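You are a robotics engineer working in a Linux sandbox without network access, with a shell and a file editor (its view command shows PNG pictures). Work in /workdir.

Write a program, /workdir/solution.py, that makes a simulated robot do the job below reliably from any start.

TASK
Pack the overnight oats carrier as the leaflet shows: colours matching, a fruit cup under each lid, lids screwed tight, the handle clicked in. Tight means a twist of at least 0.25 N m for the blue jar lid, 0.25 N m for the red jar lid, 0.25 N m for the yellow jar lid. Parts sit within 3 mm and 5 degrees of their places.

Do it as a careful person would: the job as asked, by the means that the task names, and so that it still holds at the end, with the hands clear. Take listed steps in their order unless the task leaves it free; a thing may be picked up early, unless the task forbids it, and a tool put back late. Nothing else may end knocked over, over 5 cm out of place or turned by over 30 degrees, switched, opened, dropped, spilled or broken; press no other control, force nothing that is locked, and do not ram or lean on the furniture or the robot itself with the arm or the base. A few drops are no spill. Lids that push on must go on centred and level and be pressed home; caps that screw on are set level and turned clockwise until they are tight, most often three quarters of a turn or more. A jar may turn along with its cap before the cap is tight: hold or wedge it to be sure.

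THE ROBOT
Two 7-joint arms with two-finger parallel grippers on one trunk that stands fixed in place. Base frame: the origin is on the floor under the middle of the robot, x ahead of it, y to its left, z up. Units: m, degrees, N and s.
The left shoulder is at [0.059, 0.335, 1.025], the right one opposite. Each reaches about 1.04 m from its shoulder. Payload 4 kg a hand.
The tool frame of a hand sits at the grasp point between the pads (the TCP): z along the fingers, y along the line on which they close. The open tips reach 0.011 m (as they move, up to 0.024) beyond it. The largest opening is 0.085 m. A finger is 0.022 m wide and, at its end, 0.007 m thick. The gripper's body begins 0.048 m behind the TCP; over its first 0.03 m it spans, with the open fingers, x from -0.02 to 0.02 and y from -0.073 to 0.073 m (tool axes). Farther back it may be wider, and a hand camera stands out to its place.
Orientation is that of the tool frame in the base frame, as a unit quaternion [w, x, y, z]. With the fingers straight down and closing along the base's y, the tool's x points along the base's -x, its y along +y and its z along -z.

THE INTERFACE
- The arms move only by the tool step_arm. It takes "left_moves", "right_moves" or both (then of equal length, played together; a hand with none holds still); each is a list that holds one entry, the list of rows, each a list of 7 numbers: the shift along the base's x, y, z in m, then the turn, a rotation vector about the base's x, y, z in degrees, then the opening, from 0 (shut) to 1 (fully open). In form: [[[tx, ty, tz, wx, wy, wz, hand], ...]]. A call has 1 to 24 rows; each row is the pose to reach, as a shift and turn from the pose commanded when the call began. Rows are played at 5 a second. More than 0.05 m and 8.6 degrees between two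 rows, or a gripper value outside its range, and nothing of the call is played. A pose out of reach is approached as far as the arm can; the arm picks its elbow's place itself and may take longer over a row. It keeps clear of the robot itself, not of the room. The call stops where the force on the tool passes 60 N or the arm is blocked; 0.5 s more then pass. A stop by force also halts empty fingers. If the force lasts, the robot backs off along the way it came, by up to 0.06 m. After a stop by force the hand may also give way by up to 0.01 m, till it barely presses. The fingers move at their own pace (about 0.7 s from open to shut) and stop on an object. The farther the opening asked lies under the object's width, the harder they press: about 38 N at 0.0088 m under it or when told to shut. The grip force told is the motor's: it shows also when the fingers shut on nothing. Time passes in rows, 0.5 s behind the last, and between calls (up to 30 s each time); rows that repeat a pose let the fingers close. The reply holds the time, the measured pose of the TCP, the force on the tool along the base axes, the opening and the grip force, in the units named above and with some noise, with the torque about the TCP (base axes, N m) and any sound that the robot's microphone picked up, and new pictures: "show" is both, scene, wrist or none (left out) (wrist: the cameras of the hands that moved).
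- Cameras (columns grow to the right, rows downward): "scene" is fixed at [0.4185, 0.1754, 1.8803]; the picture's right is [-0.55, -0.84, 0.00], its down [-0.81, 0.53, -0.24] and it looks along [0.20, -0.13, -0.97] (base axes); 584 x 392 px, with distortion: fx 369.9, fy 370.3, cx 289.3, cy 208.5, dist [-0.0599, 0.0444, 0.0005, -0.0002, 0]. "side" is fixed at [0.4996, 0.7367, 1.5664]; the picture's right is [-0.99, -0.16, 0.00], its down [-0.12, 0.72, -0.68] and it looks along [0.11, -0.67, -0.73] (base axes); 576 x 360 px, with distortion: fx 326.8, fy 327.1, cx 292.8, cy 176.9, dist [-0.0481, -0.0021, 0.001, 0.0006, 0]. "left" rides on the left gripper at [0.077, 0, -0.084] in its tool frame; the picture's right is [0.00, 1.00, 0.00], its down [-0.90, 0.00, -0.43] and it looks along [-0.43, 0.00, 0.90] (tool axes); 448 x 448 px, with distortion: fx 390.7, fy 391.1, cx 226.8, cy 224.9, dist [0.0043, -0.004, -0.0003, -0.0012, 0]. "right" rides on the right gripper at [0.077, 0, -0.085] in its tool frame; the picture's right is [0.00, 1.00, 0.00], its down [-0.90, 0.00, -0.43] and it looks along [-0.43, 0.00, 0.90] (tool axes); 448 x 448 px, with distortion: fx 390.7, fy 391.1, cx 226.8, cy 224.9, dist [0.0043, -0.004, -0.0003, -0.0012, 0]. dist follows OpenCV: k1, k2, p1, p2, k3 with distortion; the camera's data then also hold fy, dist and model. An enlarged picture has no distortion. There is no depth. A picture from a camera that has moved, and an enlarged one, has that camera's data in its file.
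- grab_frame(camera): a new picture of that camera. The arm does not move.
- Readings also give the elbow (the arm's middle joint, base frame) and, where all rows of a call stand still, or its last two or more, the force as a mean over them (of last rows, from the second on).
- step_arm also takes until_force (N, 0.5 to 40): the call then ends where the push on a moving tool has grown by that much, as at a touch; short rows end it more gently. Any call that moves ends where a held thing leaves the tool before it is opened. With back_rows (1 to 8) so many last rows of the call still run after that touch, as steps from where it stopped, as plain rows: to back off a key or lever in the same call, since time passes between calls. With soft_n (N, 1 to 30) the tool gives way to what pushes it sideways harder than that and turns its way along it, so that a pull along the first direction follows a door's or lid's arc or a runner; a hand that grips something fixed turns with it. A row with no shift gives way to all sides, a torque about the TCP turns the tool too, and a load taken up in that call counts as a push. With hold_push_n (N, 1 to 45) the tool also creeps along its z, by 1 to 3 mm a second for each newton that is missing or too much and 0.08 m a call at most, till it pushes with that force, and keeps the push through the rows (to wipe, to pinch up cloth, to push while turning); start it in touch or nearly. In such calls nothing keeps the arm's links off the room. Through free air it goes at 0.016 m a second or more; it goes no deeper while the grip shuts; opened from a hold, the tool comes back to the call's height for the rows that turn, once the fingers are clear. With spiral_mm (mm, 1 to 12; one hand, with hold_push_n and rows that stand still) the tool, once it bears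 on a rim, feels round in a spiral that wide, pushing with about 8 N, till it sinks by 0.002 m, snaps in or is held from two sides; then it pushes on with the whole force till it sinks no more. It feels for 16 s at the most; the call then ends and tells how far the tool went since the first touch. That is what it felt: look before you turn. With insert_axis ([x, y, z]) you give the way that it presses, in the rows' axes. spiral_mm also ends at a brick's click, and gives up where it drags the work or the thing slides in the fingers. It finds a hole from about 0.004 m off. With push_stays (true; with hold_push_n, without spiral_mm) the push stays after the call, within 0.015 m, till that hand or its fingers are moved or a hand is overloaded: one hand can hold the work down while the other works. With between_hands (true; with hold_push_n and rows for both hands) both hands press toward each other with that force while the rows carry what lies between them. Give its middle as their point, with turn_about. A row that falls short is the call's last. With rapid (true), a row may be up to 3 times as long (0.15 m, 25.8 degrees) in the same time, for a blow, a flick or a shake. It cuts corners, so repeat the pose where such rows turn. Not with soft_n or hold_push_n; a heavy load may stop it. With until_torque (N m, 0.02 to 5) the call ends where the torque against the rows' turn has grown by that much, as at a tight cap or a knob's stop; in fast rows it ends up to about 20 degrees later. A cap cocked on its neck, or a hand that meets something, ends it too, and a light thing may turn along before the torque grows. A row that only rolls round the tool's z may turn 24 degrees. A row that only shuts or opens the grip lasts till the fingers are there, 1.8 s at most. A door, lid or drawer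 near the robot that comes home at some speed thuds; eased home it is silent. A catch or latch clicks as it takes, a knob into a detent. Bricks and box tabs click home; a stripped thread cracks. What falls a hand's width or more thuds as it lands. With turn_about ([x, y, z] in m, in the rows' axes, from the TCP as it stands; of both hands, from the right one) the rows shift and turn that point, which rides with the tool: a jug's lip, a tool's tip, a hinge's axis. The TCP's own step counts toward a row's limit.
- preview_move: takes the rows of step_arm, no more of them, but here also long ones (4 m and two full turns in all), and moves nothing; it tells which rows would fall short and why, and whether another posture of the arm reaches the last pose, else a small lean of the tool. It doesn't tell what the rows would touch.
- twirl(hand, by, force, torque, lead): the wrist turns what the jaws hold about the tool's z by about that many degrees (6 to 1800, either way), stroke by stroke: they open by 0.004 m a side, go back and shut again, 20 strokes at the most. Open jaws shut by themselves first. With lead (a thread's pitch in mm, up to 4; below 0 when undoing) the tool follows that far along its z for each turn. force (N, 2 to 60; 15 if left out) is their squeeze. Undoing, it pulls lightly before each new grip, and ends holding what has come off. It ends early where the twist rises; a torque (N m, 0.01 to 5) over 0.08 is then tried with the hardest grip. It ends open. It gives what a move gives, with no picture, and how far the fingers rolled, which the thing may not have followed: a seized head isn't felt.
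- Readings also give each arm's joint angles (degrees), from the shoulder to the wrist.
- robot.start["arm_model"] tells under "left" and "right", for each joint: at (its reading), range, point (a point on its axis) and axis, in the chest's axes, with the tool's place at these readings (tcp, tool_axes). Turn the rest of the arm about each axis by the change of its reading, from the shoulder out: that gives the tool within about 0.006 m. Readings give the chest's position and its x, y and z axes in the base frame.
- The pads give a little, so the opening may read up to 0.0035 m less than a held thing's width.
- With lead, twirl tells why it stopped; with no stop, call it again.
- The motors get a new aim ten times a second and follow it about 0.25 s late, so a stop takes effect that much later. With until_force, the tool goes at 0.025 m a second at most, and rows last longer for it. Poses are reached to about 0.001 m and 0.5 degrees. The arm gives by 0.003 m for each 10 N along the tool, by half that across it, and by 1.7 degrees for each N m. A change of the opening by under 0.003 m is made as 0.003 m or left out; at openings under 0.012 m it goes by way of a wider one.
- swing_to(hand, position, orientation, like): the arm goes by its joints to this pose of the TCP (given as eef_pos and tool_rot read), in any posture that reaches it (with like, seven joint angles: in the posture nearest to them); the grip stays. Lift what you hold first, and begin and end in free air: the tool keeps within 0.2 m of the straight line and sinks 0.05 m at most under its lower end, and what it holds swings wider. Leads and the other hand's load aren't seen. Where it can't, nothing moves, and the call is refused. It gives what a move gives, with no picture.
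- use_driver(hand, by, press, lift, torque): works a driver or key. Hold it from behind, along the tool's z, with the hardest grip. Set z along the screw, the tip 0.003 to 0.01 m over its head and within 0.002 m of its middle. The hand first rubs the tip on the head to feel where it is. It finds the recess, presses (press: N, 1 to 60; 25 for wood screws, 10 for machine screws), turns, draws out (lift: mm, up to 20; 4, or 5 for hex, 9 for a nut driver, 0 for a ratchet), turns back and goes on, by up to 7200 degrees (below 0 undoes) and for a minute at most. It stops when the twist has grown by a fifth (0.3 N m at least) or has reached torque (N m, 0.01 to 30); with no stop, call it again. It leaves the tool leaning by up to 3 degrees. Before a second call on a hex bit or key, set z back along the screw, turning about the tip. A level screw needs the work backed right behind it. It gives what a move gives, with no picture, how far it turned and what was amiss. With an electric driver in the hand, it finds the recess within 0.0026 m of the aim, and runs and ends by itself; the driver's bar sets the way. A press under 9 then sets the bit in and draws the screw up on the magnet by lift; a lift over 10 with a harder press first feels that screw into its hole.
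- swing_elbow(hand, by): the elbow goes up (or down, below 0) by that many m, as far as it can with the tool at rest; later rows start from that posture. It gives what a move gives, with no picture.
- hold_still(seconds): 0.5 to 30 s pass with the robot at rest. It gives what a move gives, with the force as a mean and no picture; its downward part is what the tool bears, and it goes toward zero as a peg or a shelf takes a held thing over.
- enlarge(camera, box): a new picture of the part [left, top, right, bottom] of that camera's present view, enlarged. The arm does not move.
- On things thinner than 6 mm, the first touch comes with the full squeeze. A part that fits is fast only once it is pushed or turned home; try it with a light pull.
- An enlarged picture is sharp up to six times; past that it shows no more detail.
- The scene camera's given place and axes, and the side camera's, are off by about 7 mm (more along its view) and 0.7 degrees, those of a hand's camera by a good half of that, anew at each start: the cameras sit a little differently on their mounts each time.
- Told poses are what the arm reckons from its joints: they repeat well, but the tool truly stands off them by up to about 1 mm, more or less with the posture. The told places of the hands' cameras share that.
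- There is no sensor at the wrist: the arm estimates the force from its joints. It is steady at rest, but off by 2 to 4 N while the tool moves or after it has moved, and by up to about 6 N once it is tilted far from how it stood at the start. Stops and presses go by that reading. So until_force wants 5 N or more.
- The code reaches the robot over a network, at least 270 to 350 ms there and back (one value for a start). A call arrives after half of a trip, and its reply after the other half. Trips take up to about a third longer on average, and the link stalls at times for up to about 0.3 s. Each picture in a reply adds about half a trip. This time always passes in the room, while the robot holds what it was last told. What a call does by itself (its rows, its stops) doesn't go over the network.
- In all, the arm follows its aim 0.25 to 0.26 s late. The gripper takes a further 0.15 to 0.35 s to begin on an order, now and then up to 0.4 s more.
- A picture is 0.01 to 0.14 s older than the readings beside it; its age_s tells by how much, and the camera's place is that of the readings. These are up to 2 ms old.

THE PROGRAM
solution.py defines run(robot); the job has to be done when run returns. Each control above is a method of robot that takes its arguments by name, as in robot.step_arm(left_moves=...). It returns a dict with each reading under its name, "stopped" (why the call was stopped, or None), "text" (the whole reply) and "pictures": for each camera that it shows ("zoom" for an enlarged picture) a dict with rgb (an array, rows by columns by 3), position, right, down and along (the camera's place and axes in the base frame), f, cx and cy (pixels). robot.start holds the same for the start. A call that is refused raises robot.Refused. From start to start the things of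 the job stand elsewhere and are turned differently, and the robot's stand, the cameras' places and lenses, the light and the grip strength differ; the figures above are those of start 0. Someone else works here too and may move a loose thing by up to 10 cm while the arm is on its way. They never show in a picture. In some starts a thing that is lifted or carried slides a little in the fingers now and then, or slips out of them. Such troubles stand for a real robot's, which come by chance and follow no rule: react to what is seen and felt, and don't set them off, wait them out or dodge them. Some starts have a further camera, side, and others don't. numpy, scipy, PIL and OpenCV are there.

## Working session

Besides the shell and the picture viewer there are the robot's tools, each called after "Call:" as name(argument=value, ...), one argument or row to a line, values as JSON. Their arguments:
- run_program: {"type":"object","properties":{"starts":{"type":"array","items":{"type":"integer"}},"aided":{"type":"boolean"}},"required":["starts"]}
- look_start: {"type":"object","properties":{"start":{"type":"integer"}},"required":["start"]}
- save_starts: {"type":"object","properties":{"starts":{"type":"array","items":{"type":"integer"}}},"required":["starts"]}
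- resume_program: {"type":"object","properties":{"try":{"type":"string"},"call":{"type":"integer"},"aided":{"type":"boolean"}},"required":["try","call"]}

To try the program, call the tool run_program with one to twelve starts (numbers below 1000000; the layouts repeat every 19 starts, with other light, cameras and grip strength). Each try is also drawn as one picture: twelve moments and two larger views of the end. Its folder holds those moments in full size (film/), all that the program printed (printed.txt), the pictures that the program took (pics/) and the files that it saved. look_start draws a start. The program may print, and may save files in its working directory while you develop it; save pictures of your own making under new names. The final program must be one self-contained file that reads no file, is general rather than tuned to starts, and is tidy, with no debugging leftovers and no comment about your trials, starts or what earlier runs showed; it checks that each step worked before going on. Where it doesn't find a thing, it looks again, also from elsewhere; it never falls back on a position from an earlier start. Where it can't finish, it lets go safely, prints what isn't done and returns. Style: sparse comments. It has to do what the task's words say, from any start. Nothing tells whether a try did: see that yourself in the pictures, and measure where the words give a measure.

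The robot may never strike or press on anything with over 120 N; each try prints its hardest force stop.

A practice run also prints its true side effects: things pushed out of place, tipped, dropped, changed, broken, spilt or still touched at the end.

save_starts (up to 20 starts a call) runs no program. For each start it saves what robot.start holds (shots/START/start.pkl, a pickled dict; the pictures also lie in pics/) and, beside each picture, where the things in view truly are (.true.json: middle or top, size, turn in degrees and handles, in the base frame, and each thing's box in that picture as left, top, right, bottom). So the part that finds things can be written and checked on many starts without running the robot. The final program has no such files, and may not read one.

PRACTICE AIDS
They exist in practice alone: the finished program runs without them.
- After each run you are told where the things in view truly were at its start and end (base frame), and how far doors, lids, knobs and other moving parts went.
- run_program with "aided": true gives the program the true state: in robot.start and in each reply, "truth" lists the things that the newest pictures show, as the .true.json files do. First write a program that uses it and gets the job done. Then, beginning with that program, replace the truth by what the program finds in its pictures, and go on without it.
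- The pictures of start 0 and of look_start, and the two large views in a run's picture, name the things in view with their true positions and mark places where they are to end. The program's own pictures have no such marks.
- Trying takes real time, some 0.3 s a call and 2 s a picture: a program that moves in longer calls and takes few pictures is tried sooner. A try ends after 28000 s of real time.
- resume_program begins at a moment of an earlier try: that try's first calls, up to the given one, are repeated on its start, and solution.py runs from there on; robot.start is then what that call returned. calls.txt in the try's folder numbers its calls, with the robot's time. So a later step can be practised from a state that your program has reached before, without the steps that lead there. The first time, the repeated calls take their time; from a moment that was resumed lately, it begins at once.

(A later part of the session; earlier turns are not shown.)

```bash
cd /workdir && wc -l src/* && cat src/a_base.py src/b_vision.py
```

```text
  178 src/a_base.py
  241 src/b_vision.py
  193 src/c_arm.py
  182 src/d_parts.py
  159 src/e_find.py
  229 src/f_cell.py
   85 src/g_plan.py
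  361 src/h_pack.py
   48 src/y_debug.py
    9 src/z_run.py
 1685 total
"""Pack the overnight oats carrier: jars, fruit cups, lids, ice packs, spoons, handle.

The hand cameras are calibrated on the carrier, and parts are located by fitting their outlines.
A planner picks grasps that suit both ends of a move, setting a part down on the way where it
has to be stood up or passed to the other hand. Poses are 4x4 matrices; units are m and degrees.
"""
import itertools

import cv2
import numpy as np
from scipy.optimize import least_squares
from scipy.spatial.transform import Rotation

HANDS = ('left', 'right')
X, Y, Z = np.eye(3)
MM = 0.001


# ---------------------------------------------------------------- geometry

def norm(v):
    return np.linalg.norm(v, axis=-1)


def unit(v):
    v = np.asarray(v, float)
    return v / np.maximum(norm(v), 1e-12)[..., None]


def dot(a, b):
    return np.sum(a * b, axis=-1)


def rot(axis, degrees):
    return Rotation.from_rotvec(np.multiply.outer(degrees, unit(axis)), degrees=True).as_matrix()


def rotvec(R):
    return Rotation.from_matrix(R).as_rotvec(degrees=True)


def pose(R=np.eye(3), p=(0, 0, 0)):
    R, p = np.asarray(R, float), np.asarray(p, float)
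    T = np.zeros(np.broadcast_shapes(R.shape[:-2], p.shape[:-1]) + (4, 4))
    T[..., :3, :3], T[..., :3, 3], T[..., 3, 3] = R, p, 1
    return T


def inv(T):
    return np.linalg.inv(T)


def place(T, points):
    return points @ np.swapaxes(T[..., :3, :3], -1, -2) + T[..., None, :3, 3]


def shifted(T, by):
    return pose(T[..., :3, :3], T[..., :3, 3] + by)


def nudged(T, twist):
    """T shifted by twist[:3] and turned about its own origin by twist[3:] (radians)."""
    return pose(Rotation.from_rotvec(twist[3:]).as_matrix() @ T[:3, :3], T[:3, 3] + twist[:3])


def twist_to(A, B):
    """The twist that nudges A onto B."""
    return np.r_[B[:3, 3] - A[:3, 3], np.radians(rotvec(B[:3, :3] @ A[:3, :3].T))]


def angle(a, b):
    return np.degrees(np.arccos(np.clip(dot(unit(a), unit(b)), -1, 1)))


def apart(A, B):
    return norm(A[:3, 3] - B[:3, 3]), norm(rotvec(A[:3, :3] @ B[:3, :3].T))


def heading(v):
    return np.degrees(np.arctan2(v[..., 1], v[..., 0]))


def wrap(degrees, period=360):
    return (degrees + period / 2) % period - period / 2


def turned_onto(T, a, b):
    """T turned about its origin, by the least angle, so that direction a becomes b."""
    return pose(rot(np.cross(a, b) + 1e-12 * X, angle(a, b)) @ T[:3, :3], T[:3, 3])


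class Solids:
    """Boxes, each cut by a cylinder round its own z: rows of (pose, half sizes, radius)."""

    def __init__(self, rows):
        self.rows = list(rows)
        self.frames = np.array([r[0] for r in self.rows]).reshape(-1, 4, 4)
        self.half = np.array([r[1] for r in self.rows], float).reshape(-1, 3)
        self.radius = np.array([r[2] for r in self.rows], float)

    def __add__(self, other):
        return Solids(self.rows + other.rows)

    def at(self, T):
        return Solids((T @ frame, half, radius) for frame, half, radius in self.rows)

    def scaled(self, factor):
        return Solids((pose(frame[:3, :3], frame[:3, 3] * factor), np.multiply(half, factor), radius * factor)
                      for frame, half, radius in self.rows)

    def corners(self, grow=0.0):
        """For each solid, points that span it."""
        ring = rot(Z, np.arange(0, 360, 22.5)) @ X
        spans = []
        for frame, half, radius in zip(self.frames, self.half + grow, self.radius + grow):
            flat = np.clip(ring * 9, -half, half)
            flat = ring * radius if radius <= half[:2].min() else flat * np.minimum(1, radius / norm(flat))[:, None]
            spans.append(place(frame, np.vstack([flat + half * Z, flat - half * Z])))
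        return spans

    def local(self, points, pick=slice(None)):
        frames = self.frames[pick]
        return (points - frames[:, None, :3, 3]) @ frames[:, :3, :3]

    def distances(self, points, pick=slice(None)):
        p = self.local(points, pick)
        x, y, z = np.moveaxis(np.abs(p) - self.half[pick, None], -1, 0)

        def join(a, b):
            return np.hypot(np.maximum(a, 0), np.maximum(b, 0)) + np.minimum(np.maximum(a, b), 0)
        flat = np.maximum(join(x, y), np.hypot(p[..., 0], p[..., 1]) - self.radius[pick, None])
        return join(flat, z)

    def clearance(self, balls, most=0.03):
        """Free gap of each set of balls (..., n, xyzr), counted up to most."""
        flat = balls.reshape(-1, 4)
        gaps = np.full(len(flat), float(most))
        extent = (np.abs(self.frames[:, :3, :3]) @ self.half[..., None])[..., 0] + most
        low, high = flat[:, :3] - flat[:, 3:], flat[:, :3] + flat[:, 3:]
        start, end = self.frames[:, :3, 3] - extent, self.frames[:, :3, 3] + extent
        for i in np.flatnonzero(np.all((start < high.max(0)) & (end > low.min(0)), axis=1)):
            near = np.flatnonzero(low[:, 2] < end[i, 2])
            near = near[np.all((low[near] < end[i]) & (high[near] > start[i]), axis=1)]
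            gaps[near] = np.minimum(gaps[near], self.distances(flat[near, :3], [i])[0] - flat[near, 3])
        return gaps.reshape(balls.shape[:-1]).min(-1)

    def hide(self, eye, points, slack=1.2 * MM):
        """Which points lie behind a solid, seen from eye."""
        if not self.rows or not len(points):
            return np.zeros(len(points), bool)
        o = self.local(eye[None])
        d = self.local(points) - o
        length = norm(d)
        d = d / length[..., None] + 1e-9
        half = self.half[:, None] - 0.2 * MM
        a, b = (-half - o) / d, (half - o) / d
        enter, leave = np.minimum(a, b).max(-1), np.maximum(a, b).min(-1)
        dd, od = dot(d[..., :2], d[..., :2]), dot(o[..., :2], d[..., :2])
        root = od ** 2 - dd * (dot(o[..., :2], o[..., :2]) - (self.radius[:, None] - 0.2 * MM) ** 2)
        span = np.sqrt(np.maximum(root, 0))
        enter = np.maximum(enter, (-od - span) / dd)
        leave = np.minimum(leave, (-od + span) / dd)
        return np.any((root > 0) & (enter < leave) & (enter > 0) & (enter < length - slack), axis=0)


def block(half, centre=(0, 0, 0), radius=9e3, R=np.eye(3)):
    return pose(R, centre), half, radius


def post(radius, z0, z1, x=0.0, y=0.0):
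    return block((radius, radius, (z1 - z0) / 2), (x, y, (z0 + z1) / 2), radius)


def rod(radius, a, b):
    a, b = np.array(a, float), np.array(b, float)
    return block((radius, radius, norm(b - a) / 2), (a + b) / 2, radius, turned_onto(np.eye(4), Z, b - a)[:3, :3])


# ---------------------------------------------------------------- outlines and their fit to pictures

PLAIN, RED, BLUE, YELLOW, CYAN, GREY, SLATE, LIGHT, DARK, OWN = range(10)
# Columns of an edge table: point, tangent, normals of both faces, outward direction, tint, crease flag.
POINT, TANGENT, FACE_A, FACE_B, OUT = (slice(i, i + 3) for i in range(0, 15, 3))
TINT, CREASE = 15, 16
COARSE, NEAR, FINE = (np.array(reaches) * MM for reaches in ((12, 8, 5, 3, 1.5), (6, 3, 1.5), (3, 1.5, 1)))


def rounded(hx, hy, r, n=5):
    """Corners of a rounded rectangle, anticlockwise."""
    corners = []
    for k, (sx, sy) in enumerate(((1, 1), (-1, 1), (-1, -1), (1, -1))):
        a = np.radians(90 * k + np.linspace(0, 90, n + 1))
        corners += list(np.c_[sx * (hx - r) + r * np.cos(a), sy * (hy - r) + r * np.sin(a)])
    return np.array(corners)


def box(hx, hy, x=0.0, y=0.0):
    return np.array([(x + hx, y + hy), (x - hx, y + hy), (x - hx, y - hy), (x + hx, y - hy)])


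def oval(rx, ry=None, x=0.0, y=0.0, n=40):
    a = np.linspace(0, 2 * np.pi, n, endpoint=False)
    return np.c_[x + rx * np.cos(a), y + (ry or rx) * np.sin(a)]


def edge_rows(*columns):
    n = len(columns[0])
    return np.hstack([np.broadcast_to(c, (n, 3 if i < 5 else 1)) for i, c in enumerate(columns)])


def wall_normals(shape):
    sides = np.c_[np.roll(shape, -1, 0) - shape, np.zeros(len(shape))]
    return sides, unit(np.cross(sides, Z))


def rim(shape, z, up, tint, crease=False, hollow=False, painted=False, step=3.0):
    """The edge where a prism's wall meets its top (up 1) or bottom (up -1)."""
    sides, normals = wall_normals(shape)
    counts = np.maximum(1, np.round(norm(sides) / step)).astype(int)
    i = np.repeat(np.arange(len(shape)), counts)
    t = np.concatenate([(np.arange(c) + 0.5) / c for c in counts])[:, None]
    wall = normals[i] * (-1 if hollow else 1)
    points = np.c_[shape, np.full(len(shape), z)][i] + sides[i] * t
    if painted:
        return edge_rows(points, unit(sides[i]), wall, 0 * Z, up * Z, tint, 0)
    return edge_rows(points, unit(sides[i]), wall, up * Z, wall + up * Z, tint, crease)


def flanks(shape, z0, z1, tint, step=3.0):
    """The upright edges of a prism."""
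    after = wall_normals(shape)[1]
    before = np.roll(after, 1, 0)
    n = max(2, round((z1 - z0) / step))
    return np.vstack([edge_rows(np.c_[shape, np.full(len(shape), z)], Z, before, after, before + after, tint, 0)
                      for z in z0 + (z1 - z0) * (np.arange(n) + 0.5) / n])


def prism(shape, z0, z1, tint, crease=False):
    return np.vstack([rim(shape, z0, -1, tint), rim(shape, z1, 1, tint, crease), flanks(shape, z0, z1, tint)])


def moved_edges(T, edges):
    out = edges.copy()
    out[:, :15] = (edges[:, :15].reshape(-1, 5, 3) @ T[:3, :3].T).reshape(-1, 15)
    out[:, POINT] += T[:3, 3]
    return out


def is_tinted(edges):
    return (edges[:, TINT] > PLAIN) & (edges[:, TINT] < LIGHT)


def ramp(value, low, high):
    return np.clip((value - low) / (high - low), 0, 1)


def camera_pose(picture):
    return pose(np.column_stack([picture[k] for k in ('right', 'down', 'along')]), picture['position'])


class Outline:
    """The edges of a thing, and the solids with which it blocks the sight."""

    def __init__(self, edges, opaque, on_hand=False):
        self.edges, self.opaque, self.on_hand = edges, opaque, on_hand


class View:
    """An enlarged picture from a hand camera, with how much each pixel looks like each tint."""

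    def __init__(self, picture, arm):
        self.arm, self.gap, self.told = arm, arm.gap, camera_pose(picture)
        self.tool = self.told @ inv(CAMERA)
        self.f, self.centre = picture['f'], np.array([picture['cx'], picture['cy']])
        self.rgb = cv2.GaussianBlur(picture['rgb'].astype(np.float32), (0, 0), 0.7)
        self.size = np.array(self.rgb.shape[1::-1])
        self.recalibrate()
        red, green, blue = np.moveaxis(np.log(cv2.GaussianBlur(self.rgb, (0, 0), 0.6) + 15), -1, 0)
        metal = (cv2.dilate(self.clear, np.ones((21, 21))) == 0) & (self.rgb[..., 1] > 90)
        if metal.sum() > 100:
            arm.cast = np.clip([np.median((channel - green)[metal]) for channel in (red, blue)], -0.08, 0.08)
        u, v = red - green - arm.cast[0], blue - green - arm.cast[1]
        grey, shade = ramp(v - u, -0.24, -0.12), ramp(self.rgb[..., 1], 180, 90)
        self.tints = np.array([0 * u, ramp(u + 0.3 * np.minimum(v, 0), 0.25, 0.55),
                               ramp(v - np.maximum(u, 0) - 0.06 * shade, 0.04, 0.28),
                               ramp(-v - np.maximum(1.7 * u, 0.22) - 0.25 * shade, 0.06, 0.22),
                               ramp(-u - 2 * np.maximum(v, 0) - 0.15 * shade, 0.08, 0.22),
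                               grey, grey * ramp(np.percentile(red, 75) - red, 0.2, 0.4)])

    def move_to(self, T):
        self.pose, self.eye = T, T[:3, 3]

    def recalibrate(self):
        self.move_to(self.told @ self.arm.mount)
        self.clear = np.ones(self.size[::-1], np.uint8)
        balls = moved_balls(self.tool, gripper_balls(self.gap))
        for centre, depth, radius in zip(*self.project(balls[:, :3]), balls[:, 3]):
            if depth > 0.045:
                cv2.circle(self.clear, tuple(centre.astype(int)), int(self.f * (radius * 1.1 + MM) / depth), 0, -1)

    def project(self, points):
        c = (points - self.eye) @ self.pose[:3, :3]
        return c[..., :2] / np.maximum(c[..., 2:], 1e-3) * self.f + self.centre, c[..., 2]

    def on_level(self, pixel, z):
        ray = self.pose[:3, :3] @ np.r_[(pixel - self.centre) / self.f, 1]
        return self.eye + ray * (z - self.eye[2]) / min(ray[2], -1e-3)

    def shows(self, points, on_hand=False):
        pixels, depth = self.project(points)
        inside = np.all((pixels > 4) & (pixels < self.size - 5), axis=-1) & (depth > 0.03)
        column, row = np.clip(pixels, 0, self.size - 1).astype(int).T
        return inside & ((self.clear[row, column] > 0) | on_hand)

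    def visible(self, outline, T, others):
        """The edges that this view should show of an outline at pose T."""
        sight = unit(place(inv(T), self.eye[None]) - outline.edges[:, POINT])
        a, b = dot(sight, outline.edges[:, FACE_A]), dot(sight, outline.edges[:, FACE_B])
        crease = (a > 0.1) & (b > 0.1) & (outline.edges[:, CREASE] > 0)
        keep = np.where(outline.edges[:, FACE_B].any(axis=1), (a > 0) != (b > 0), a > 0.27) | crease
        edges = moved_edges(T, outline.edges[keep])
        edges[crease[keep] & is_tinted(edges), TINT] = PLAIN
        edges[crease[keep], OUT] = edges[crease[keep], FACE_A]
        edges = edges[self.shows(edges[:, POINT], outline.on_hand)]
        edges = edges[~outline.opaque.hide(place(inv(T), self.eye[None])[0], place(inv(T), edges[:, POINT]))]
        return edges[~others.hide(self.eye, edges[:, POINT])]

    def patches(self, tint, explained, faint=0.5):
        """Outlines of the patches of a tint that lie outside the explained solids."""
        mask = (self.tints[tint] > faint).astype(np.uint8) & self.clear
        for corners in explained.corners(2 * MM):
            pixels, depth = self.project(corners)
            if depth.min() > 0.02:
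                cv2.fillConvexPoly(mask, cv2.convexHull(pixels.astype(np.int32)), 0)
        mask = cv2.morphologyEx(mask, cv2.MORPH_OPEN, np.ones((2, 2), np.uint8))
        contours = cv2.findContours(mask, cv2.RETR_EXTERNAL, cv2.CHAIN_APPROX_SIMPLE)[0]
        return [contour[:, 0] - 0.5 for contour in contours if cv2.contourArea(contour) > 160 * faint]

    def match(self, edges, reach, on_hand=False):
        """Search across each edge; gives normals, found pixels, weights and m per pixel."""
        pixels, depth = self.project(edges[:, POINT])
        tangent = unit(self.project(edges[:, POINT] + MM * edges[:, TANGENT])[0] - pixels)
        normal = tangent[:, ::-1] * [1, -1]
        normal[dot(self.project(edges[:, POINT] + MM * edges[:, OUT])[0] - pixels, normal) < 0] *= -1
        scale = np.median(depth) / self.f
        span = int(np.clip(reach / scale, 3, 70))
        steps = np.arange(-span - 3, span + 4)
        grid = (pixels[:, None] + normal[:, None] * steps[:, None]).astype(np.float32)

        def sample(image):
            return sum(cv2.remap(image, (grid + k * tangent[:, None]).astype(np.float32), None, cv2.INTER_LINEAR,
                                 borderMode=cv2.BORDER_REPLICATE) for k in (-1.5, 0, 1.5)) / 3
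        profile = sample(self.rgb)
        change = (profile[:, 4:-2] - profile[:, 2:-4]) / 2
        slope = norm(change)
        tint = edges[:, TINT].astype(int)
        fall = np.ones_like(slope)
        for t in np.unique(tint):
            if t in (LIGHT, DARK):
                fall[tint == t] = change[tint == t].sum(-1) * (1 if t == DARK else -1) > 0
            elif t != PLAIN:
                p = sample(self.tints[t])[tint == t]
                fall[tint == t] = (p[:, :-6] + p[:, 1:-5] - p[:, 5:-1] - p[:, 6:]) / 2
        peak = np.zeros_like(slope, bool)
        peak[:, 1:-1] = (slope[:, 1:-1] >= slope[:, :-2]) & (slope[:, 1:-1] > slope[:, 2:])
        free = (cv2.remap(self.clear, grid[:, 3:-3], None, cv2.INTER_NEAREST) > 0) | on_hand
        score = (peak & free & (fall > 0.3) & (slope > 3.5)) * np.minimum(fall, 0.7) * np.sqrt(slope)
        score = score * np.exp(-0.7 * (steps[3:-3] / span) ** 2)
        best, row = np.clip(score.argmax(1), 1, 2 * span - 1), np.arange(len(edges))
        a, b, c = slope[row, best - 1], slope[row, best], slope[row, best + 1]
        offset = best - span + np.clip(0.5 * (a - c) / np.minimum(a - 2 * b + c, -1e-6), -1, 1)
        weight = (score[row, best] > 0) * np.where(is_tinted(edges), 1, np.minimum(b / 20, 0.6))
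        return normal, pixels + normal * offset[:, None], weight, scale


class Fit:
    """A fitted pose, its information matrix, and how many of the edges due were found."""

    def __init__(self, T, information, counts):
        self.pose, self.information = T, information
        counts = np.array(counts, float).reshape(-1, 4)
        self.due, self.found = counts[:, :2].sum(0) + counts[:, 2:].sum(0) / 2
        self.share = self.found / (self.due + 4)
        self.merit = self.share * self.found ** 0.2
        self.witnesses = int(np.sum((counts[:, 1] >= 8) & (counts[:, 1] > 0.4 * counts[:, 0])))


def fit_outline(outline, T, views, others, reaches, spread=(30, 30, 30, 30, 30, 30), axes=np.eye(3)):
    """Move T till the edges lie on the pictures'; spread (mm, degrees along axes) holds it near T."""
    start, frame = T, np.kron(np.eye(2), axes.T)
    stiffness = frame.T @ np.diag(np.r_[np.multiply(spread[:3], MM), np.radians(spread[3:])] ** -2.0) @ frame
    for reach in reaches:
        seen = []
        for view in views:
            edges = view.visible(outline, T, others)
            if reach > 3.5 * MM and is_tinted(edges).any():
                edges = edges[is_tinted(edges)]
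            if len(edges):
                seen.append((view, place(inv(T), edges[:, POINT]), is_tinted(edges),
                             *view.match(edges, reach, outline.on_hand)))
        for _ in range(3):
            H, g, counts = stiffness.copy(), stiffness @ twist_to(T, start), []
            for view, local, tinted, normal, found, weight, scale in seen:
                points = place(T, local)
                pixels, depth = view.project(points)
                error = dot(found - pixels, normal) * scale
                along = np.c_[normal, -dot(normal, pixels - view.centre) / view.f] @ view.pose[:3, :3].T
                along *= (view.f * scale / np.maximum(depth, 0.02))[:, None]
                J = np.c_[along, np.cross(points - T[:3, 3], along)]
                w = weight / (1 + (error / max(reach / 2.5, 0.8 * scale)) ** 2) ** 2
                w *= 20 / max(len(w), 60) / (0.1 * MM + 0.3 * scale) ** 2
                H += J.T @ (J * w[:, None])
                g += J.T @ (w * error)
                hit = (weight > 0) & (np.abs(error) < 0.6 * MM + 0.9 * scale)
                counts.append((tinted.sum(), hit[tinted].sum(), (~tinted).sum(), hit[~tinted].sum()))
            T = nudged(T, np.linalg.solve(H, g))
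    return Fit(T, H, counts)
```

```bash
cd /workdir && cat src/c_arm.py src/d_parts.py
```

```text
# ---------------------------------------------------------------- arms

UPPER_ARM, FOREARM, WRIST_TO_TCP = 0.4208, 0.3143, 0.3095
MAX_GAP = 0.0853
DOWN = np.diag([1.0, -1.0, -1.0])
CAMERA = pose(rot(Y, -25.5) @ rot(Z, 90), [0.0768, 0, -0.0847])
REST_JOINTS = [-20, 8, 0, 100, 0, 72, 20]


def tip_reach(gap):
    """How far the finger tips stand beyond the TCP at this opening."""
    return min(0.024, np.sqrt(0.05715 ** 2 - (gap / 2 - 0.005) ** 2) - 0.032)


def gripper_balls(gap):
    """The hand as balls (x, y, z, radius) in the tool frame."""
    g, tip = gap / 2 / MM, tip_reach(gap) / MM
    finger = [(x, g + 3.7, tip - back, 3.7) for x in (-7.6, 0, 7.6) for back in (3.5, 9.5, 15.5, 21.5, 27.5, 34)]
    finger += [(x, g + 7.5, tip - back, 5) for x in (-3, 3) for back in (11, 18, 25, 32)]
    finger += [(x, g + y, tip - back, 8) for x in (-7, 7) for y, back in ((8, 44), (16, 49), (24, 51))]
    for t in np.linspace(0.2, 1, 5):
        finger += [(x, (g + 24) * (1 - t) + (54 + g / 6) * t, (tip - 51) * (1 - t) - (60 + g / 1.8) * t, 9) for x in (-8, 8)]
    for t in (0.3, 0.6):
        finger += [(x, (g + 8) * (1 - t) + 13 * t, (tip - 44) * (1 - t) - 75 * t, 8) for x in (-11.5, 11.5)]
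    body = [(x, y, -58, 10) for x in (-9, 9) for y in (-14, 0, 14)]
    body += [(0, y, -82, 21) for y in (-42, -21, 0, 21, 42)]
    body += [(0, 0, -back, r) for back, r in ((122, 42), (150, 42), (190, 45), (230, 48), (270, 52), (310, 58))]
    body += [(79, 0, -99, 22), (53, 0, -113, 10)]
    body += [(-43, y, -back, 17) for y in (-13, 13) for back in (92, 110)]
    body += [(62, y, -150, 21) for y in (-32, 0, 32)]
    return np.array(finger + [(x, -y, z, r) for x, y, z, r in finger] + body) * MM


def moved_balls(T, balls):
    centres = place(T, balls[:, :3])
    return np.concatenate([centres, np.broadcast_to(balls[:, 3:], centres.shape[:-1] + (1,))], axis=-1)


def backed(T, by):
    return shifted(T, -by * T[..., :3, 2])


def yaw_and_lean(R):
    """Split a tool orientation into a turn about the vertical and a lean that turns with it."""
    q = Rotation.from_matrix(R @ DOWN).as_quat()
    yaw = wrap(2 * np.degrees(np.arctan2(q[2], q[3])))
    return yaw, rotvec(rot(Z, -yaw) @ R @ DOWN)


def blend(A, B, extra_turn=0, pivot=0.0, step=0.02):
    """Poses from A to B; the point pivot behind the TCP goes straight, and a level load stays level."""
    (yaw_a, lean_a), (yaw_b, lean_b) = yaw_and_lean(A[:3, :3]), yaw_and_lean(B[:3, :3])
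    turn = wrap(yaw_b - yaw_a) + extra_turn
    n = int(max(norm(A[:3, 3] - B[:3, 3]) / step, (abs(turn) + norm(lean_b - lean_a)) / (step * 300))) + 1
    t = np.linspace(0, 1, n + 1)[:, None]
    leans = Rotation.from_rotvec(lean_a * (1 - t) + lean_b * t, degrees=True).as_matrix()
    R = rot(Z, yaw_a + turn * t[:, 0]) @ leans @ DOWN
    return backed(pose(R, backed(A, pivot)[:3, 3] * (1 - t) + backed(B, pivot)[:3, 3] * t), -pivot)


def aim_camera(target, direction, distance, roll):
    """Tool poses whose camera looks at target; roll is the heading of the picture's top."""
    along = unit(direction)
    top = rot(Z, roll) @ X
    down = -unit(top - along * dot(top, along)[..., None])
    R = np.stack(np.broadcast_arrays(np.cross(down, along), down, along), axis=-1)
    return pose(R, target - along * distance) @ inv(CAMERA)


class Arm:
    """One arm: its reach, its readings and its basic moves."""

    def __init__(self, robot, name):
        self.robot, self.name = robot, name
        self.reading = robot.start
        self.shoulder = np.add(robot.start['chest position'], robot.start['arm_model'][name]['point'][0]) + 0.1284 * Z
        self.side = np.sign(self.shoulder[1])
        self.rest = pose(DOWN, self.shoulder + [0.33, 0.12 * self.side, 0.03])
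        self.opening = 1.0
        self.mount, self.cast = np.eye(4), np.zeros(2)
        self.load = self.hold = None
        self.width = self.held_gap = 0.0
        self.firm = True
        self.bias = (camera_pose(robot.start['pictures'][name]) @ inv(CAMERA))[:3, 3] - self.read('eef_pos')
        self.aim, self.trust = self.pose, 0

    def read(self, key):
        return np.array(self.reading[f'{self.name}_{key}'], float)

    @property
    def pose(self):
        R = Rotation.from_quat(np.roll(self.read('tool_rot'), -1)).as_matrix()
        return pose(R, self.read('eef_pos') + self.bias)

    @property
    def gap(self):
        return float(self.read('finger_gap'))

    def posture(self, T):
        """Shoulder to wrist distance and the three wrist joints, with the elbow up."""
        x, z = T[..., :3, 0], T[..., :3, 2]
        line = backed(T, WRIST_TO_TCP)[..., :3, 3] - self.shoulder
        reach, line = norm(line), unit(line)
        side = unit(np.cross(Z, line))
        c = np.clip((FOREARM ** 2 + reach ** 2 - UPPER_ARM ** 2) / (2 * FOREARM * reach), -1, 1)[..., None]
        fore = c * line - np.sqrt(1 - c ** 2) * np.cross(line, side)
        hinge = unit(np.cross(fore, z))
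        twist = np.degrees(np.arctan2(dot(z, side), dot(z, np.cross(side, fore))))
        roll = np.degrees(np.arctan2(dot(x, hinge), dot(x, np.cross(z, hinge))))
        return reach, twist, angle(fore, z), roll

    def strain(self, T):
        """0 in an easy posture, 1 at the edge of what the arm should be asked to do."""
        reach, twist, bend, roll = self.posture(T)
        return np.max([0 * reach, (reach - 0.64) / 0.085, (0.40 - reach) / 0.10, (np.abs(twist) - 60) / 45,
                       (35 - bend) / 20, (bend - 90) / 22, (np.abs(roll) - 110) / 48], axis=0)

    @property
    def solids(self):
        hand = Solids([block((25, 70, 50), (0, 0, -30)), block((85, 55, 45), (20, 0, -120)),
                       post(58, -370, -160)]).scaled(MM).at(self.pose)
        return hand + hand.at(pose(p=-0.08 * Z)) if self.load else hand

    def call(self, control, **options):
        reply = getattr(self.robot, control)(**options)
        self.reading = {**self.reading, **reply}
        trace(self, control, options, reply)  #DBG
        return reply

    def snap(self):
        width = self.robot.start['pictures'][self.name]['rgb'].shape[1::-1]
        view = View(self.call('enlarge', camera=self.name, box=[0, 0, *width])['pictures']['zoom'], self)
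        # The camera's place is steadier than the readings, and the commanded pose isn't told at all.
        self.bias = self.bias + (view.tool - self.pose)[:3, 3] / 10
        self.trust = min(self.trust + 1, 5)
        log('   aim', twist_to(self.aim, view.tool) * np.r_[[1000] * 3, [57.3] * 3], self.trust, self.bias / MM)  #DBG
        self.aim = nudged(self.aim, twist_to(self.aim, view.tool) / self.trust)
        keep(view, self)  #DBG
        return view

    def resync(self):
        self.aim, self.trust = self.pose, 0

    def play(self, poses, **options):
        """One step_arm call through the poses; tells why it stopped, if it did."""
        twists = [twist_to(self.aim, T) for T in poses]
        rows = [[*twist[:3].tolist(), *np.degrees(twist[3:]).tolist(), self.opening] for twist in twists]
        stopped = self.call('step_arm', **{f'{self.name}_moves': [rows]}, **options)['stopped']
        self.aim = poses[-1]
        off = apart(self.aim, self.pose)[0]
        if stopped or off > 4 * MM or 'hold_push_n' in options:
            self.resync()
        return stopped or ('fell short' if off > 0.015 else None)

    def follow(self, path, speed=0.04, **options):
        """Run along a path, easing in and out; speed is in m a row."""
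        path = np.concatenate([self.aim[None], path])
        twists = np.array([twist_to(A, B) for A, B in zip(path, path[1:])])
        way = np.r_[0, np.cumsum(np.maximum(norm(twists[:, :3]) / speed, np.degrees(norm(twists[:, 3:])) / 7.5) + 1e-6)]
        steps = np.ones(int(way[-1] + 1.6))
        steps[[0, -1]] = 0.7 if len(steps) > 2 else 1
        marks = np.interp(np.cumsum(steps) / steps.sum() * way[-1], way, np.arange(len(way)))
        poses = [nudged(path[i], twists[i] * (u - i)) for u in marks for i in [min(int(u), len(twists) - 1)]]
        for chunk in np.array_split(poses, (len(poses) + 22) // 23):
            first = np.degrees(norm(twist_to(self.aim, chunk[0])[3:])) > 8.3 or apart(self.aim, chunk[0])[0] > 0.048
            lead_in = [nudged(self.aim, twist_to(self.aim, chunk[0]) / 2)] * int(first)
            stopped = self.play([*lead_in, *chunk], **options)
            if stopped:
                return stopped
        return None

    def line(self, T, speed=0.02, **options):
        return self.follow(T[None], speed, **options)

    def roll(self, by, step, **options):
        """Turn the upright tool about its own axis in rows of step degrees; gives how far, and any stop."""
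        before, angles = heading(self.pose[:3, 0]), np.linspace(0, by, int(np.ceil(abs(by) / step)) + 1)[1:]
        stopped = self.play(self.aim @ pose(rot(Z, angles)), **options)
        return wrap(before - heading(self.pose[:3, 0]) - by / 2) + by / 2, stopped

    def set_gap(self, gap):
        self.opening = float(np.clip(gap / MAX_GAP, 0, 1))

    def grip(self, gap):
        self.set_gap(gap)
        self.play([self.aim] * 2)

    def swing_home(self):
        self.call('swing_to', hand=self.name, position=self.rest[:3, 3].tolist(), like=REST_JOINTS,
                  orientation=np.roll(Rotation.from_matrix(self.rest[:3, :3]).as_quat(), 1).tolist())
        self.resync()


# ---------------------------------------------------------------- the kit (sizes in mm)

COLOURS = {'blue': BLUE, 'red': RED, 'yellow': YELLOW}
PITCH, FLOOR, POCKET_X, TUBE_X, SLOT_X, SLOT_Y, SOCKET_Y = 78, 6, -24, 23, 53, 48, 124
FINGER_ROOM = 3.5 * MM


def pinches(width, closing, approach, points, tilts, bites, cost=0.0):
    """Grasps (tool pose, width, cost) with the tips a bite beyond a point, tilted about the closing line."""
    grasps = []
    for point, tilt, bite, side in itertools.product(points, tilts, bites, (1, -1)):
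        z = rot(closing, tilt) @ approach
        x = np.cross(closing, z)
        aside = 4 * np.sin(np.radians(2 * tilt)) * (bite < 8)
        centre = (point + z * bite - x * aside) * MM - z * tip_reach(width * MM)
        T = pose(np.column_stack([side * x, side * np.array(closing), z]), centre)
        grasps.append((T, width * MM, cost + (max(bites) - bite) / 30 + norm(np.subtract(point, points[0])) / 60))
    return grasps


class Kind:
    """A sort of part: how it looks, the room it takes, how it rests and how it may be held."""

    def __init__(self, edges, solids, opaque=None, centre=(0, 0, 0), turns=(np.eye(3),), rests=((Z, 360),),
                 twin=None, grasps=(), depth=0, squeeze=9, tint=OWN, holders=(), rank=0, slack=3, faint=0.5):
        self.edges = np.vstack(edges)
        self.edges[:, POINT] *= MM
        self.solids, self.opaque = Solids(solids).scaled(MM), Solids(solids if opaque is None else opaque).scaled(MM)
        self.hull, self.rank = np.unique(np.vstack(self.solids.corners()).round(5), axis=0), rank
        self.balls = np.c_[self.hull, np.zeros(len(self.hull))]
        self.centre, self.depth, self.squeeze, self.tint = np.multiply(centre, MM), depth * MM, squeeze * MM, tint
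        self.slack, self.faint = slack * MM, faint
        self.fastens, self.slender = slack > 3, bool(holders)
        self.turns, self.holders = pose(np.array(turns)), Solids(holders).scaled(MM)
        self.rests = [(turned_onto(np.eye(4), up, Z), period) for up, period in rests]
        self.twin = None if twin is None else pose(rot(twin, 180), self.centre - rot(twin, 180) @ self.centre)
        kept = []
        for T, width, cost in grasps:
            alike = kept and np.abs(self.turns[:, None] @ np.array([k[0] for k in kept]) - T).max((2, 3)).min() < 1e-5
            if not alike and self.solids.clearance(moved_balls(T, gripper_balls(width + 2 * FINGER_ROOM))) > 2 * MM:
                end_on = ramp(np.abs(unit((T @ CAMERA)[:3, 3])[2]), 0.9, 0.98)
                kept.append((T, width, cost + 1.5 * end_on))
        self.grasps, self.widths, self.costs = (np.array([k[i] for k in kept]) for i in range(3))


def carrier_kind():
    edges, solids = [rim(box(70, 138), FLOOR, 1, DARK, step=9), rim(box(70, 138), 0, -1, DARK, step=9)], []

    def pocket(hx, hy, x, y, tint):
        for z, up in ((26, 1), (FLOOR + 0.5, -1)):
            edges.append(rim(box(hx + 3, hy + 3, x, y), z, up, tint, step=5))
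            edges.append(rim(box(hx, hy, x, y), z, up, tint, hollow=True, step=5))
        for s in (1, -1):
            solids.append(block((1.5, hy + 3, 13), (x + s * (hx + 1.5), y, 13)))
            solids.append(block((hx + 3, 1.5, 13), (x, y + s * (hy + 1.5), 13)))

    def tube(bore, x, y, z, tint):
        edges.append(prism(oval(10.5, None, x, y, 20), FLOOR + 0.5, z, tint))
        edges.append(rim(oval(bore, None, x, y, 16), z, 1, LIGHT, crease=True, hollow=True))
        solids.append(post(10.5, 0, z, x, y))
    for tint, row in zip(COLOURS.values(), (1, 0, -1)):
        pocket(26.2, 26.2, POCKET_X, row * PITCH, tint)
        tube(6.6, TUBE_X, row * PITCH, 34, tint)
    for side in (1, -1):
        pocket(10.1, 36.15, SLOT_X, side * SLOT_Y, LIGHT)
        tube(6.35, 0, side * SOCKET_Y, 28, LIGHT)
    grasps = [grasp for side in (1, -1) for yaw in (0, -20, 20) for grasp in pinches(
        21, rot(Z, yaw) @ X, -Z, [(0, side * SOCKET_Y, 23)], range(-60, 61, 15), (9,), abs(yaw) / 100)]
    return Kind(edges, solids + [block((70, 138, FLOOR / 2), (0, 0, FLOOR / 2))], grasps=grasps)


def jar_kind():
    band = rounded(25.2, 25.2, 8.4)
    return Kind([rim(band, 28, -1, OWN, painted=True), rim(band, 40, 1, OWN, painted=True), flanks(band, 28, 40, PLAIN),
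                 prism(rounded(23.1, 23.1, 7.7), 3, 46, PLAIN, crease=True)],
                [block((25.5, 25.5, 27.5), (0, 0, 27.5), 32.5), post(23.3, 55, 70)],
                opaque=[block((22.8, 22.8, 21.3), (0, 0, 24.5), 29), block((25, 25, 6), (0, 0, 34), 31.5)],
                centre=(0, 0, 34), turns=rot(Z, [0, 90, 180, 270]), rests=((Z, 90), (X, 360), (-Z, 90)), twin=X,
                grasps=pinches(50, Y, -Z, [(0, 0, 34), (0, 0, 42), (0, 0, 48)], range(-135, 136, 15), (16, 6)),
                depth=20, rank=3, faint=0.2)


def cup_kind():
    return Kind([prism(oval(22.45), 14, 26, OWN, crease=True), rim(oval(20.6), 26, 1, LIGHT, crease=True, hollow=True, step=1.5),
                 flanks(oval(18), 0, 14, OWN), rim(oval(18), 0, -1, OWN)],
                [post(22.5, 14, 26), post(18, 0, 14)], centre=(0, 0, 15), turns=rot(Z, np.arange(0, 360, 15)),
                rests=((Z, 15), (-Z, 15), (rot(Y, -18) @ X, 360)), twin=X,
                grasps=pinches(45, Y, -Z, [(0, 0, 21), (0, 0, 22.5)], range(-135, 136, 15), (5.5,)), depth=14, squeeze=4, rank=1)


def lid_kind():
    return Kind([rim(oval(28.8), 0, -1, OWN), rim(oval(28.3), 28.5, 1, OWN, crease=True), flanks(oval(29), 2, 26, OWN),
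                 rim(oval(24.5), 0, -1, PLAIN, crease=True, hollow=True)],
                [post(29, 0, 29)], opaque=[post(28, 0.5, 28)], centre=(0, 0, 14.3), turns=rot(Z, np.arange(0, 360, 15)),
                rests=((Z, 15), (-Z, 15), (X, 360)), twin=X,
                grasps=pinches(57, Y, -Z, [(0, 0, 15), (0, 0, 19)], range(-135, 136, 15), (9, 5)), depth=28, slack=7)


def pack_kind():
    half, r = np.array([35, 9, 29]), 2.5
    edges = [moved_edges(pose(np.roll(np.eye(3), k, 0)), flanks(rounded(a, b, r, 3), r - c, c - r, OWN))
             for k in range(3) for a, b, c in [np.roll(half, -k)]]
    around = range(-90, 91, 15)
    return Kind(edges, [block(half)], opaque=[block(half - 1)], turns=[np.eye(3), *rot(np.eye(3), 180)],
                rests=((Z, 180), (Y, 180), (X, 180)),
                grasps=pinches(18, Y, -Z, [(0, 0, 8), (0, 0, 14)], around, (8,))
                + pinches(70, X, -Z, [(0, 0, 6), (0, 0, 14)], around, (10, 3), 0.3)
                + pinches(58, Z, -X, [(6, 0, 0)], around, (10, 3), 0.3), depth=20)


def spoon_kind():
    bowl = pose(rot(Y, -90), (-3, 0, 87))
    return Kind([flanks(oval(6, n=24), 0, 62, OWN), rim(oval(6, n=16), 0, -1, OWN),
                 moved_edges(bowl, np.vstack([rim(oval(17, 12, n=30), 0, 1, OWN), rim(oval(17, 12, n=30), -1, -1, OWN)]))],
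                [post(6, 0, 72), block((3, 12, 17), (0, 0, 87))], opaque=[post(5.8, 0, 62), post(4, 62, 72), block((2, 8, 12), (0, 0, 87))],
                centre=(0, 0, 55), rests=((Z, 360), (X, 360), (-X, 360)), twin=Z,
                grasps=pinches(6, X, -Z, [(0, 0, 88), (0, 0, 93)], range(-60, 61, 10), (10,))
                + [grasp for roll in range(-30, 31, 15) for grasp in pinches(
                    12, rot(Z, roll) @ Y, -Z, [(0, 0, 52)], range(-120, 121, 15), (3,), 1 + abs(roll) / 100)],
                depth=28, holders=[post(11, 0, 20)], rank=2)


def handle_kind():
    bend = [(0, SOCKET_Y - 30 + 30 * np.cos(a), 105 + 30 * np.sin(a)) for a in np.radians(np.linspace(0, 90, 5))]
    line = np.array([(0, SOCKET_Y, 0), *bend, (0, 45, 135)])
    tubes = [rod(6, a * flip, b * flip) for a, b in zip(line, line[1:]) for flip in ((1, 1, 1), (1, -1, 1))]
    sleeve = rod(10, (0, -45, 135), (0, 45, 135))
    edges = [moved_edges(frame, flanks(oval(6, n=24), -half[2], half[2], GREY, step=5)) for frame, half, _ in tubes]
    grasps = [grasp for roll in range(-90, 91, 10) for grasp in pinches(
        20, rot(Y, roll) @ X, rot(Y, roll) @ -Z, [(0, 0, 135)], (0, -20, 20), (12,), abs(roll) / 90)]
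    return Kind(edges + [moved_edges(sleeve[0], prism(oval(10, n=24), -45, 45, SLATE))], tubes + [sleeve],
                centre=(0, 0, 135), turns=rot(Z, [0, 180]), rests=((Z, 180), (X, 360)), grasps=grasps, depth=22, tint=SLATE,
                holders=[post(11, 0, 20, 0, side * SOCKET_Y) for side in (1, -1)], rank=4, slack=12)


def pad_outline(gap):
    """The far edges and tips of both finger pads, in the tool frame."""
    pad = rim(rounded(11.2, 30, 5.6, 4), 0, 1, DARK, step=2)
    pad = pad[(pad[:, 1] > -4) & ((pad[:, 0] < 0) | (pad[:, 1] > 28))]
    pad[:, POINT], pad[:, OUT], pad[:, FACE_A], pad[:, FACE_B] = pad[:, POINT] * MM, pad[:, FACE_A], Z, -Z
    sides = [pose(rot(X, 90), (0, s * (gap / 2 + 0.2 * MM), tip_reach(gap) - 29.6 * MM)) for s in (1, -1)]
    return Outline(np.vstack([moved_edges(side, pad) for side in sides]), Solids([]), on_hand=True)


class Part(Outline):
    """One thing of the kit; seat is its place in the carrier's frame."""

    def __init__(self, name, kind, tint=None, seat=(0, 0, 0)):
        self.name, self.kind, self.tint = name, kind, tint or kind.tint
        super().__init__(kind.edges.copy(), kind.opaque)
        self.edges[self.edges[:, TINT] == OWN, TINT] = self.tint
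        self.standing = Outline(self.edges[self.edges[:, 2] > 22 * MM], self.opaque) if kind.slender else self
        self.seat = pose(p=np.multiply(seat, MM))
        self.pose = self.base = self.holder = None
        self.packed = self.tight = False
        self.proud = self.turned = 0.0

    @property
    def middle(self):
        return place(self.pose, self.kind.centre[None])[0]

    @property
    def solids(self):
        return self.kind.solids.at(self.pose)


def kit():
    """The parts in the leaflet's order."""
    jar, cup, lid, pack, spoon = jar_kind(), cup_kind(), lid_kind(), pack_kind(), spoon_kind()

    def three(noun, kind, x, z):
        return [Part(f'{colour} {noun}', kind, tint, (x, row * PITCH, FLOOR + z))
                for (colour, tint), row in zip(COLOURS.items(), (1, 0, -1))]
    packs = [Part(f'{hand} ice pack', pack, CYAN, (SLOT_X, side * SLOT_Y, FLOOR + 29)) for hand, side in zip(HANDS, (1, -1))]
    for part in packs:
        part.seat[:3, :3] = rot(Z, 90)
    jars, cups, lids = three('jar', jar, POCKET_X, 0), three('cup', cup, POCKET_X, 56), three('lid', lid, POCKET_X, 56)
    for part, base in zip(cups + lids, jars + jars):
        part.base = base
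    return jars + cups + lids + packs + three('spoon', spoon, TUBE_X, 0) + [Part('handle', handle_kind(), seat=(0, 0, FLOOR))]
```

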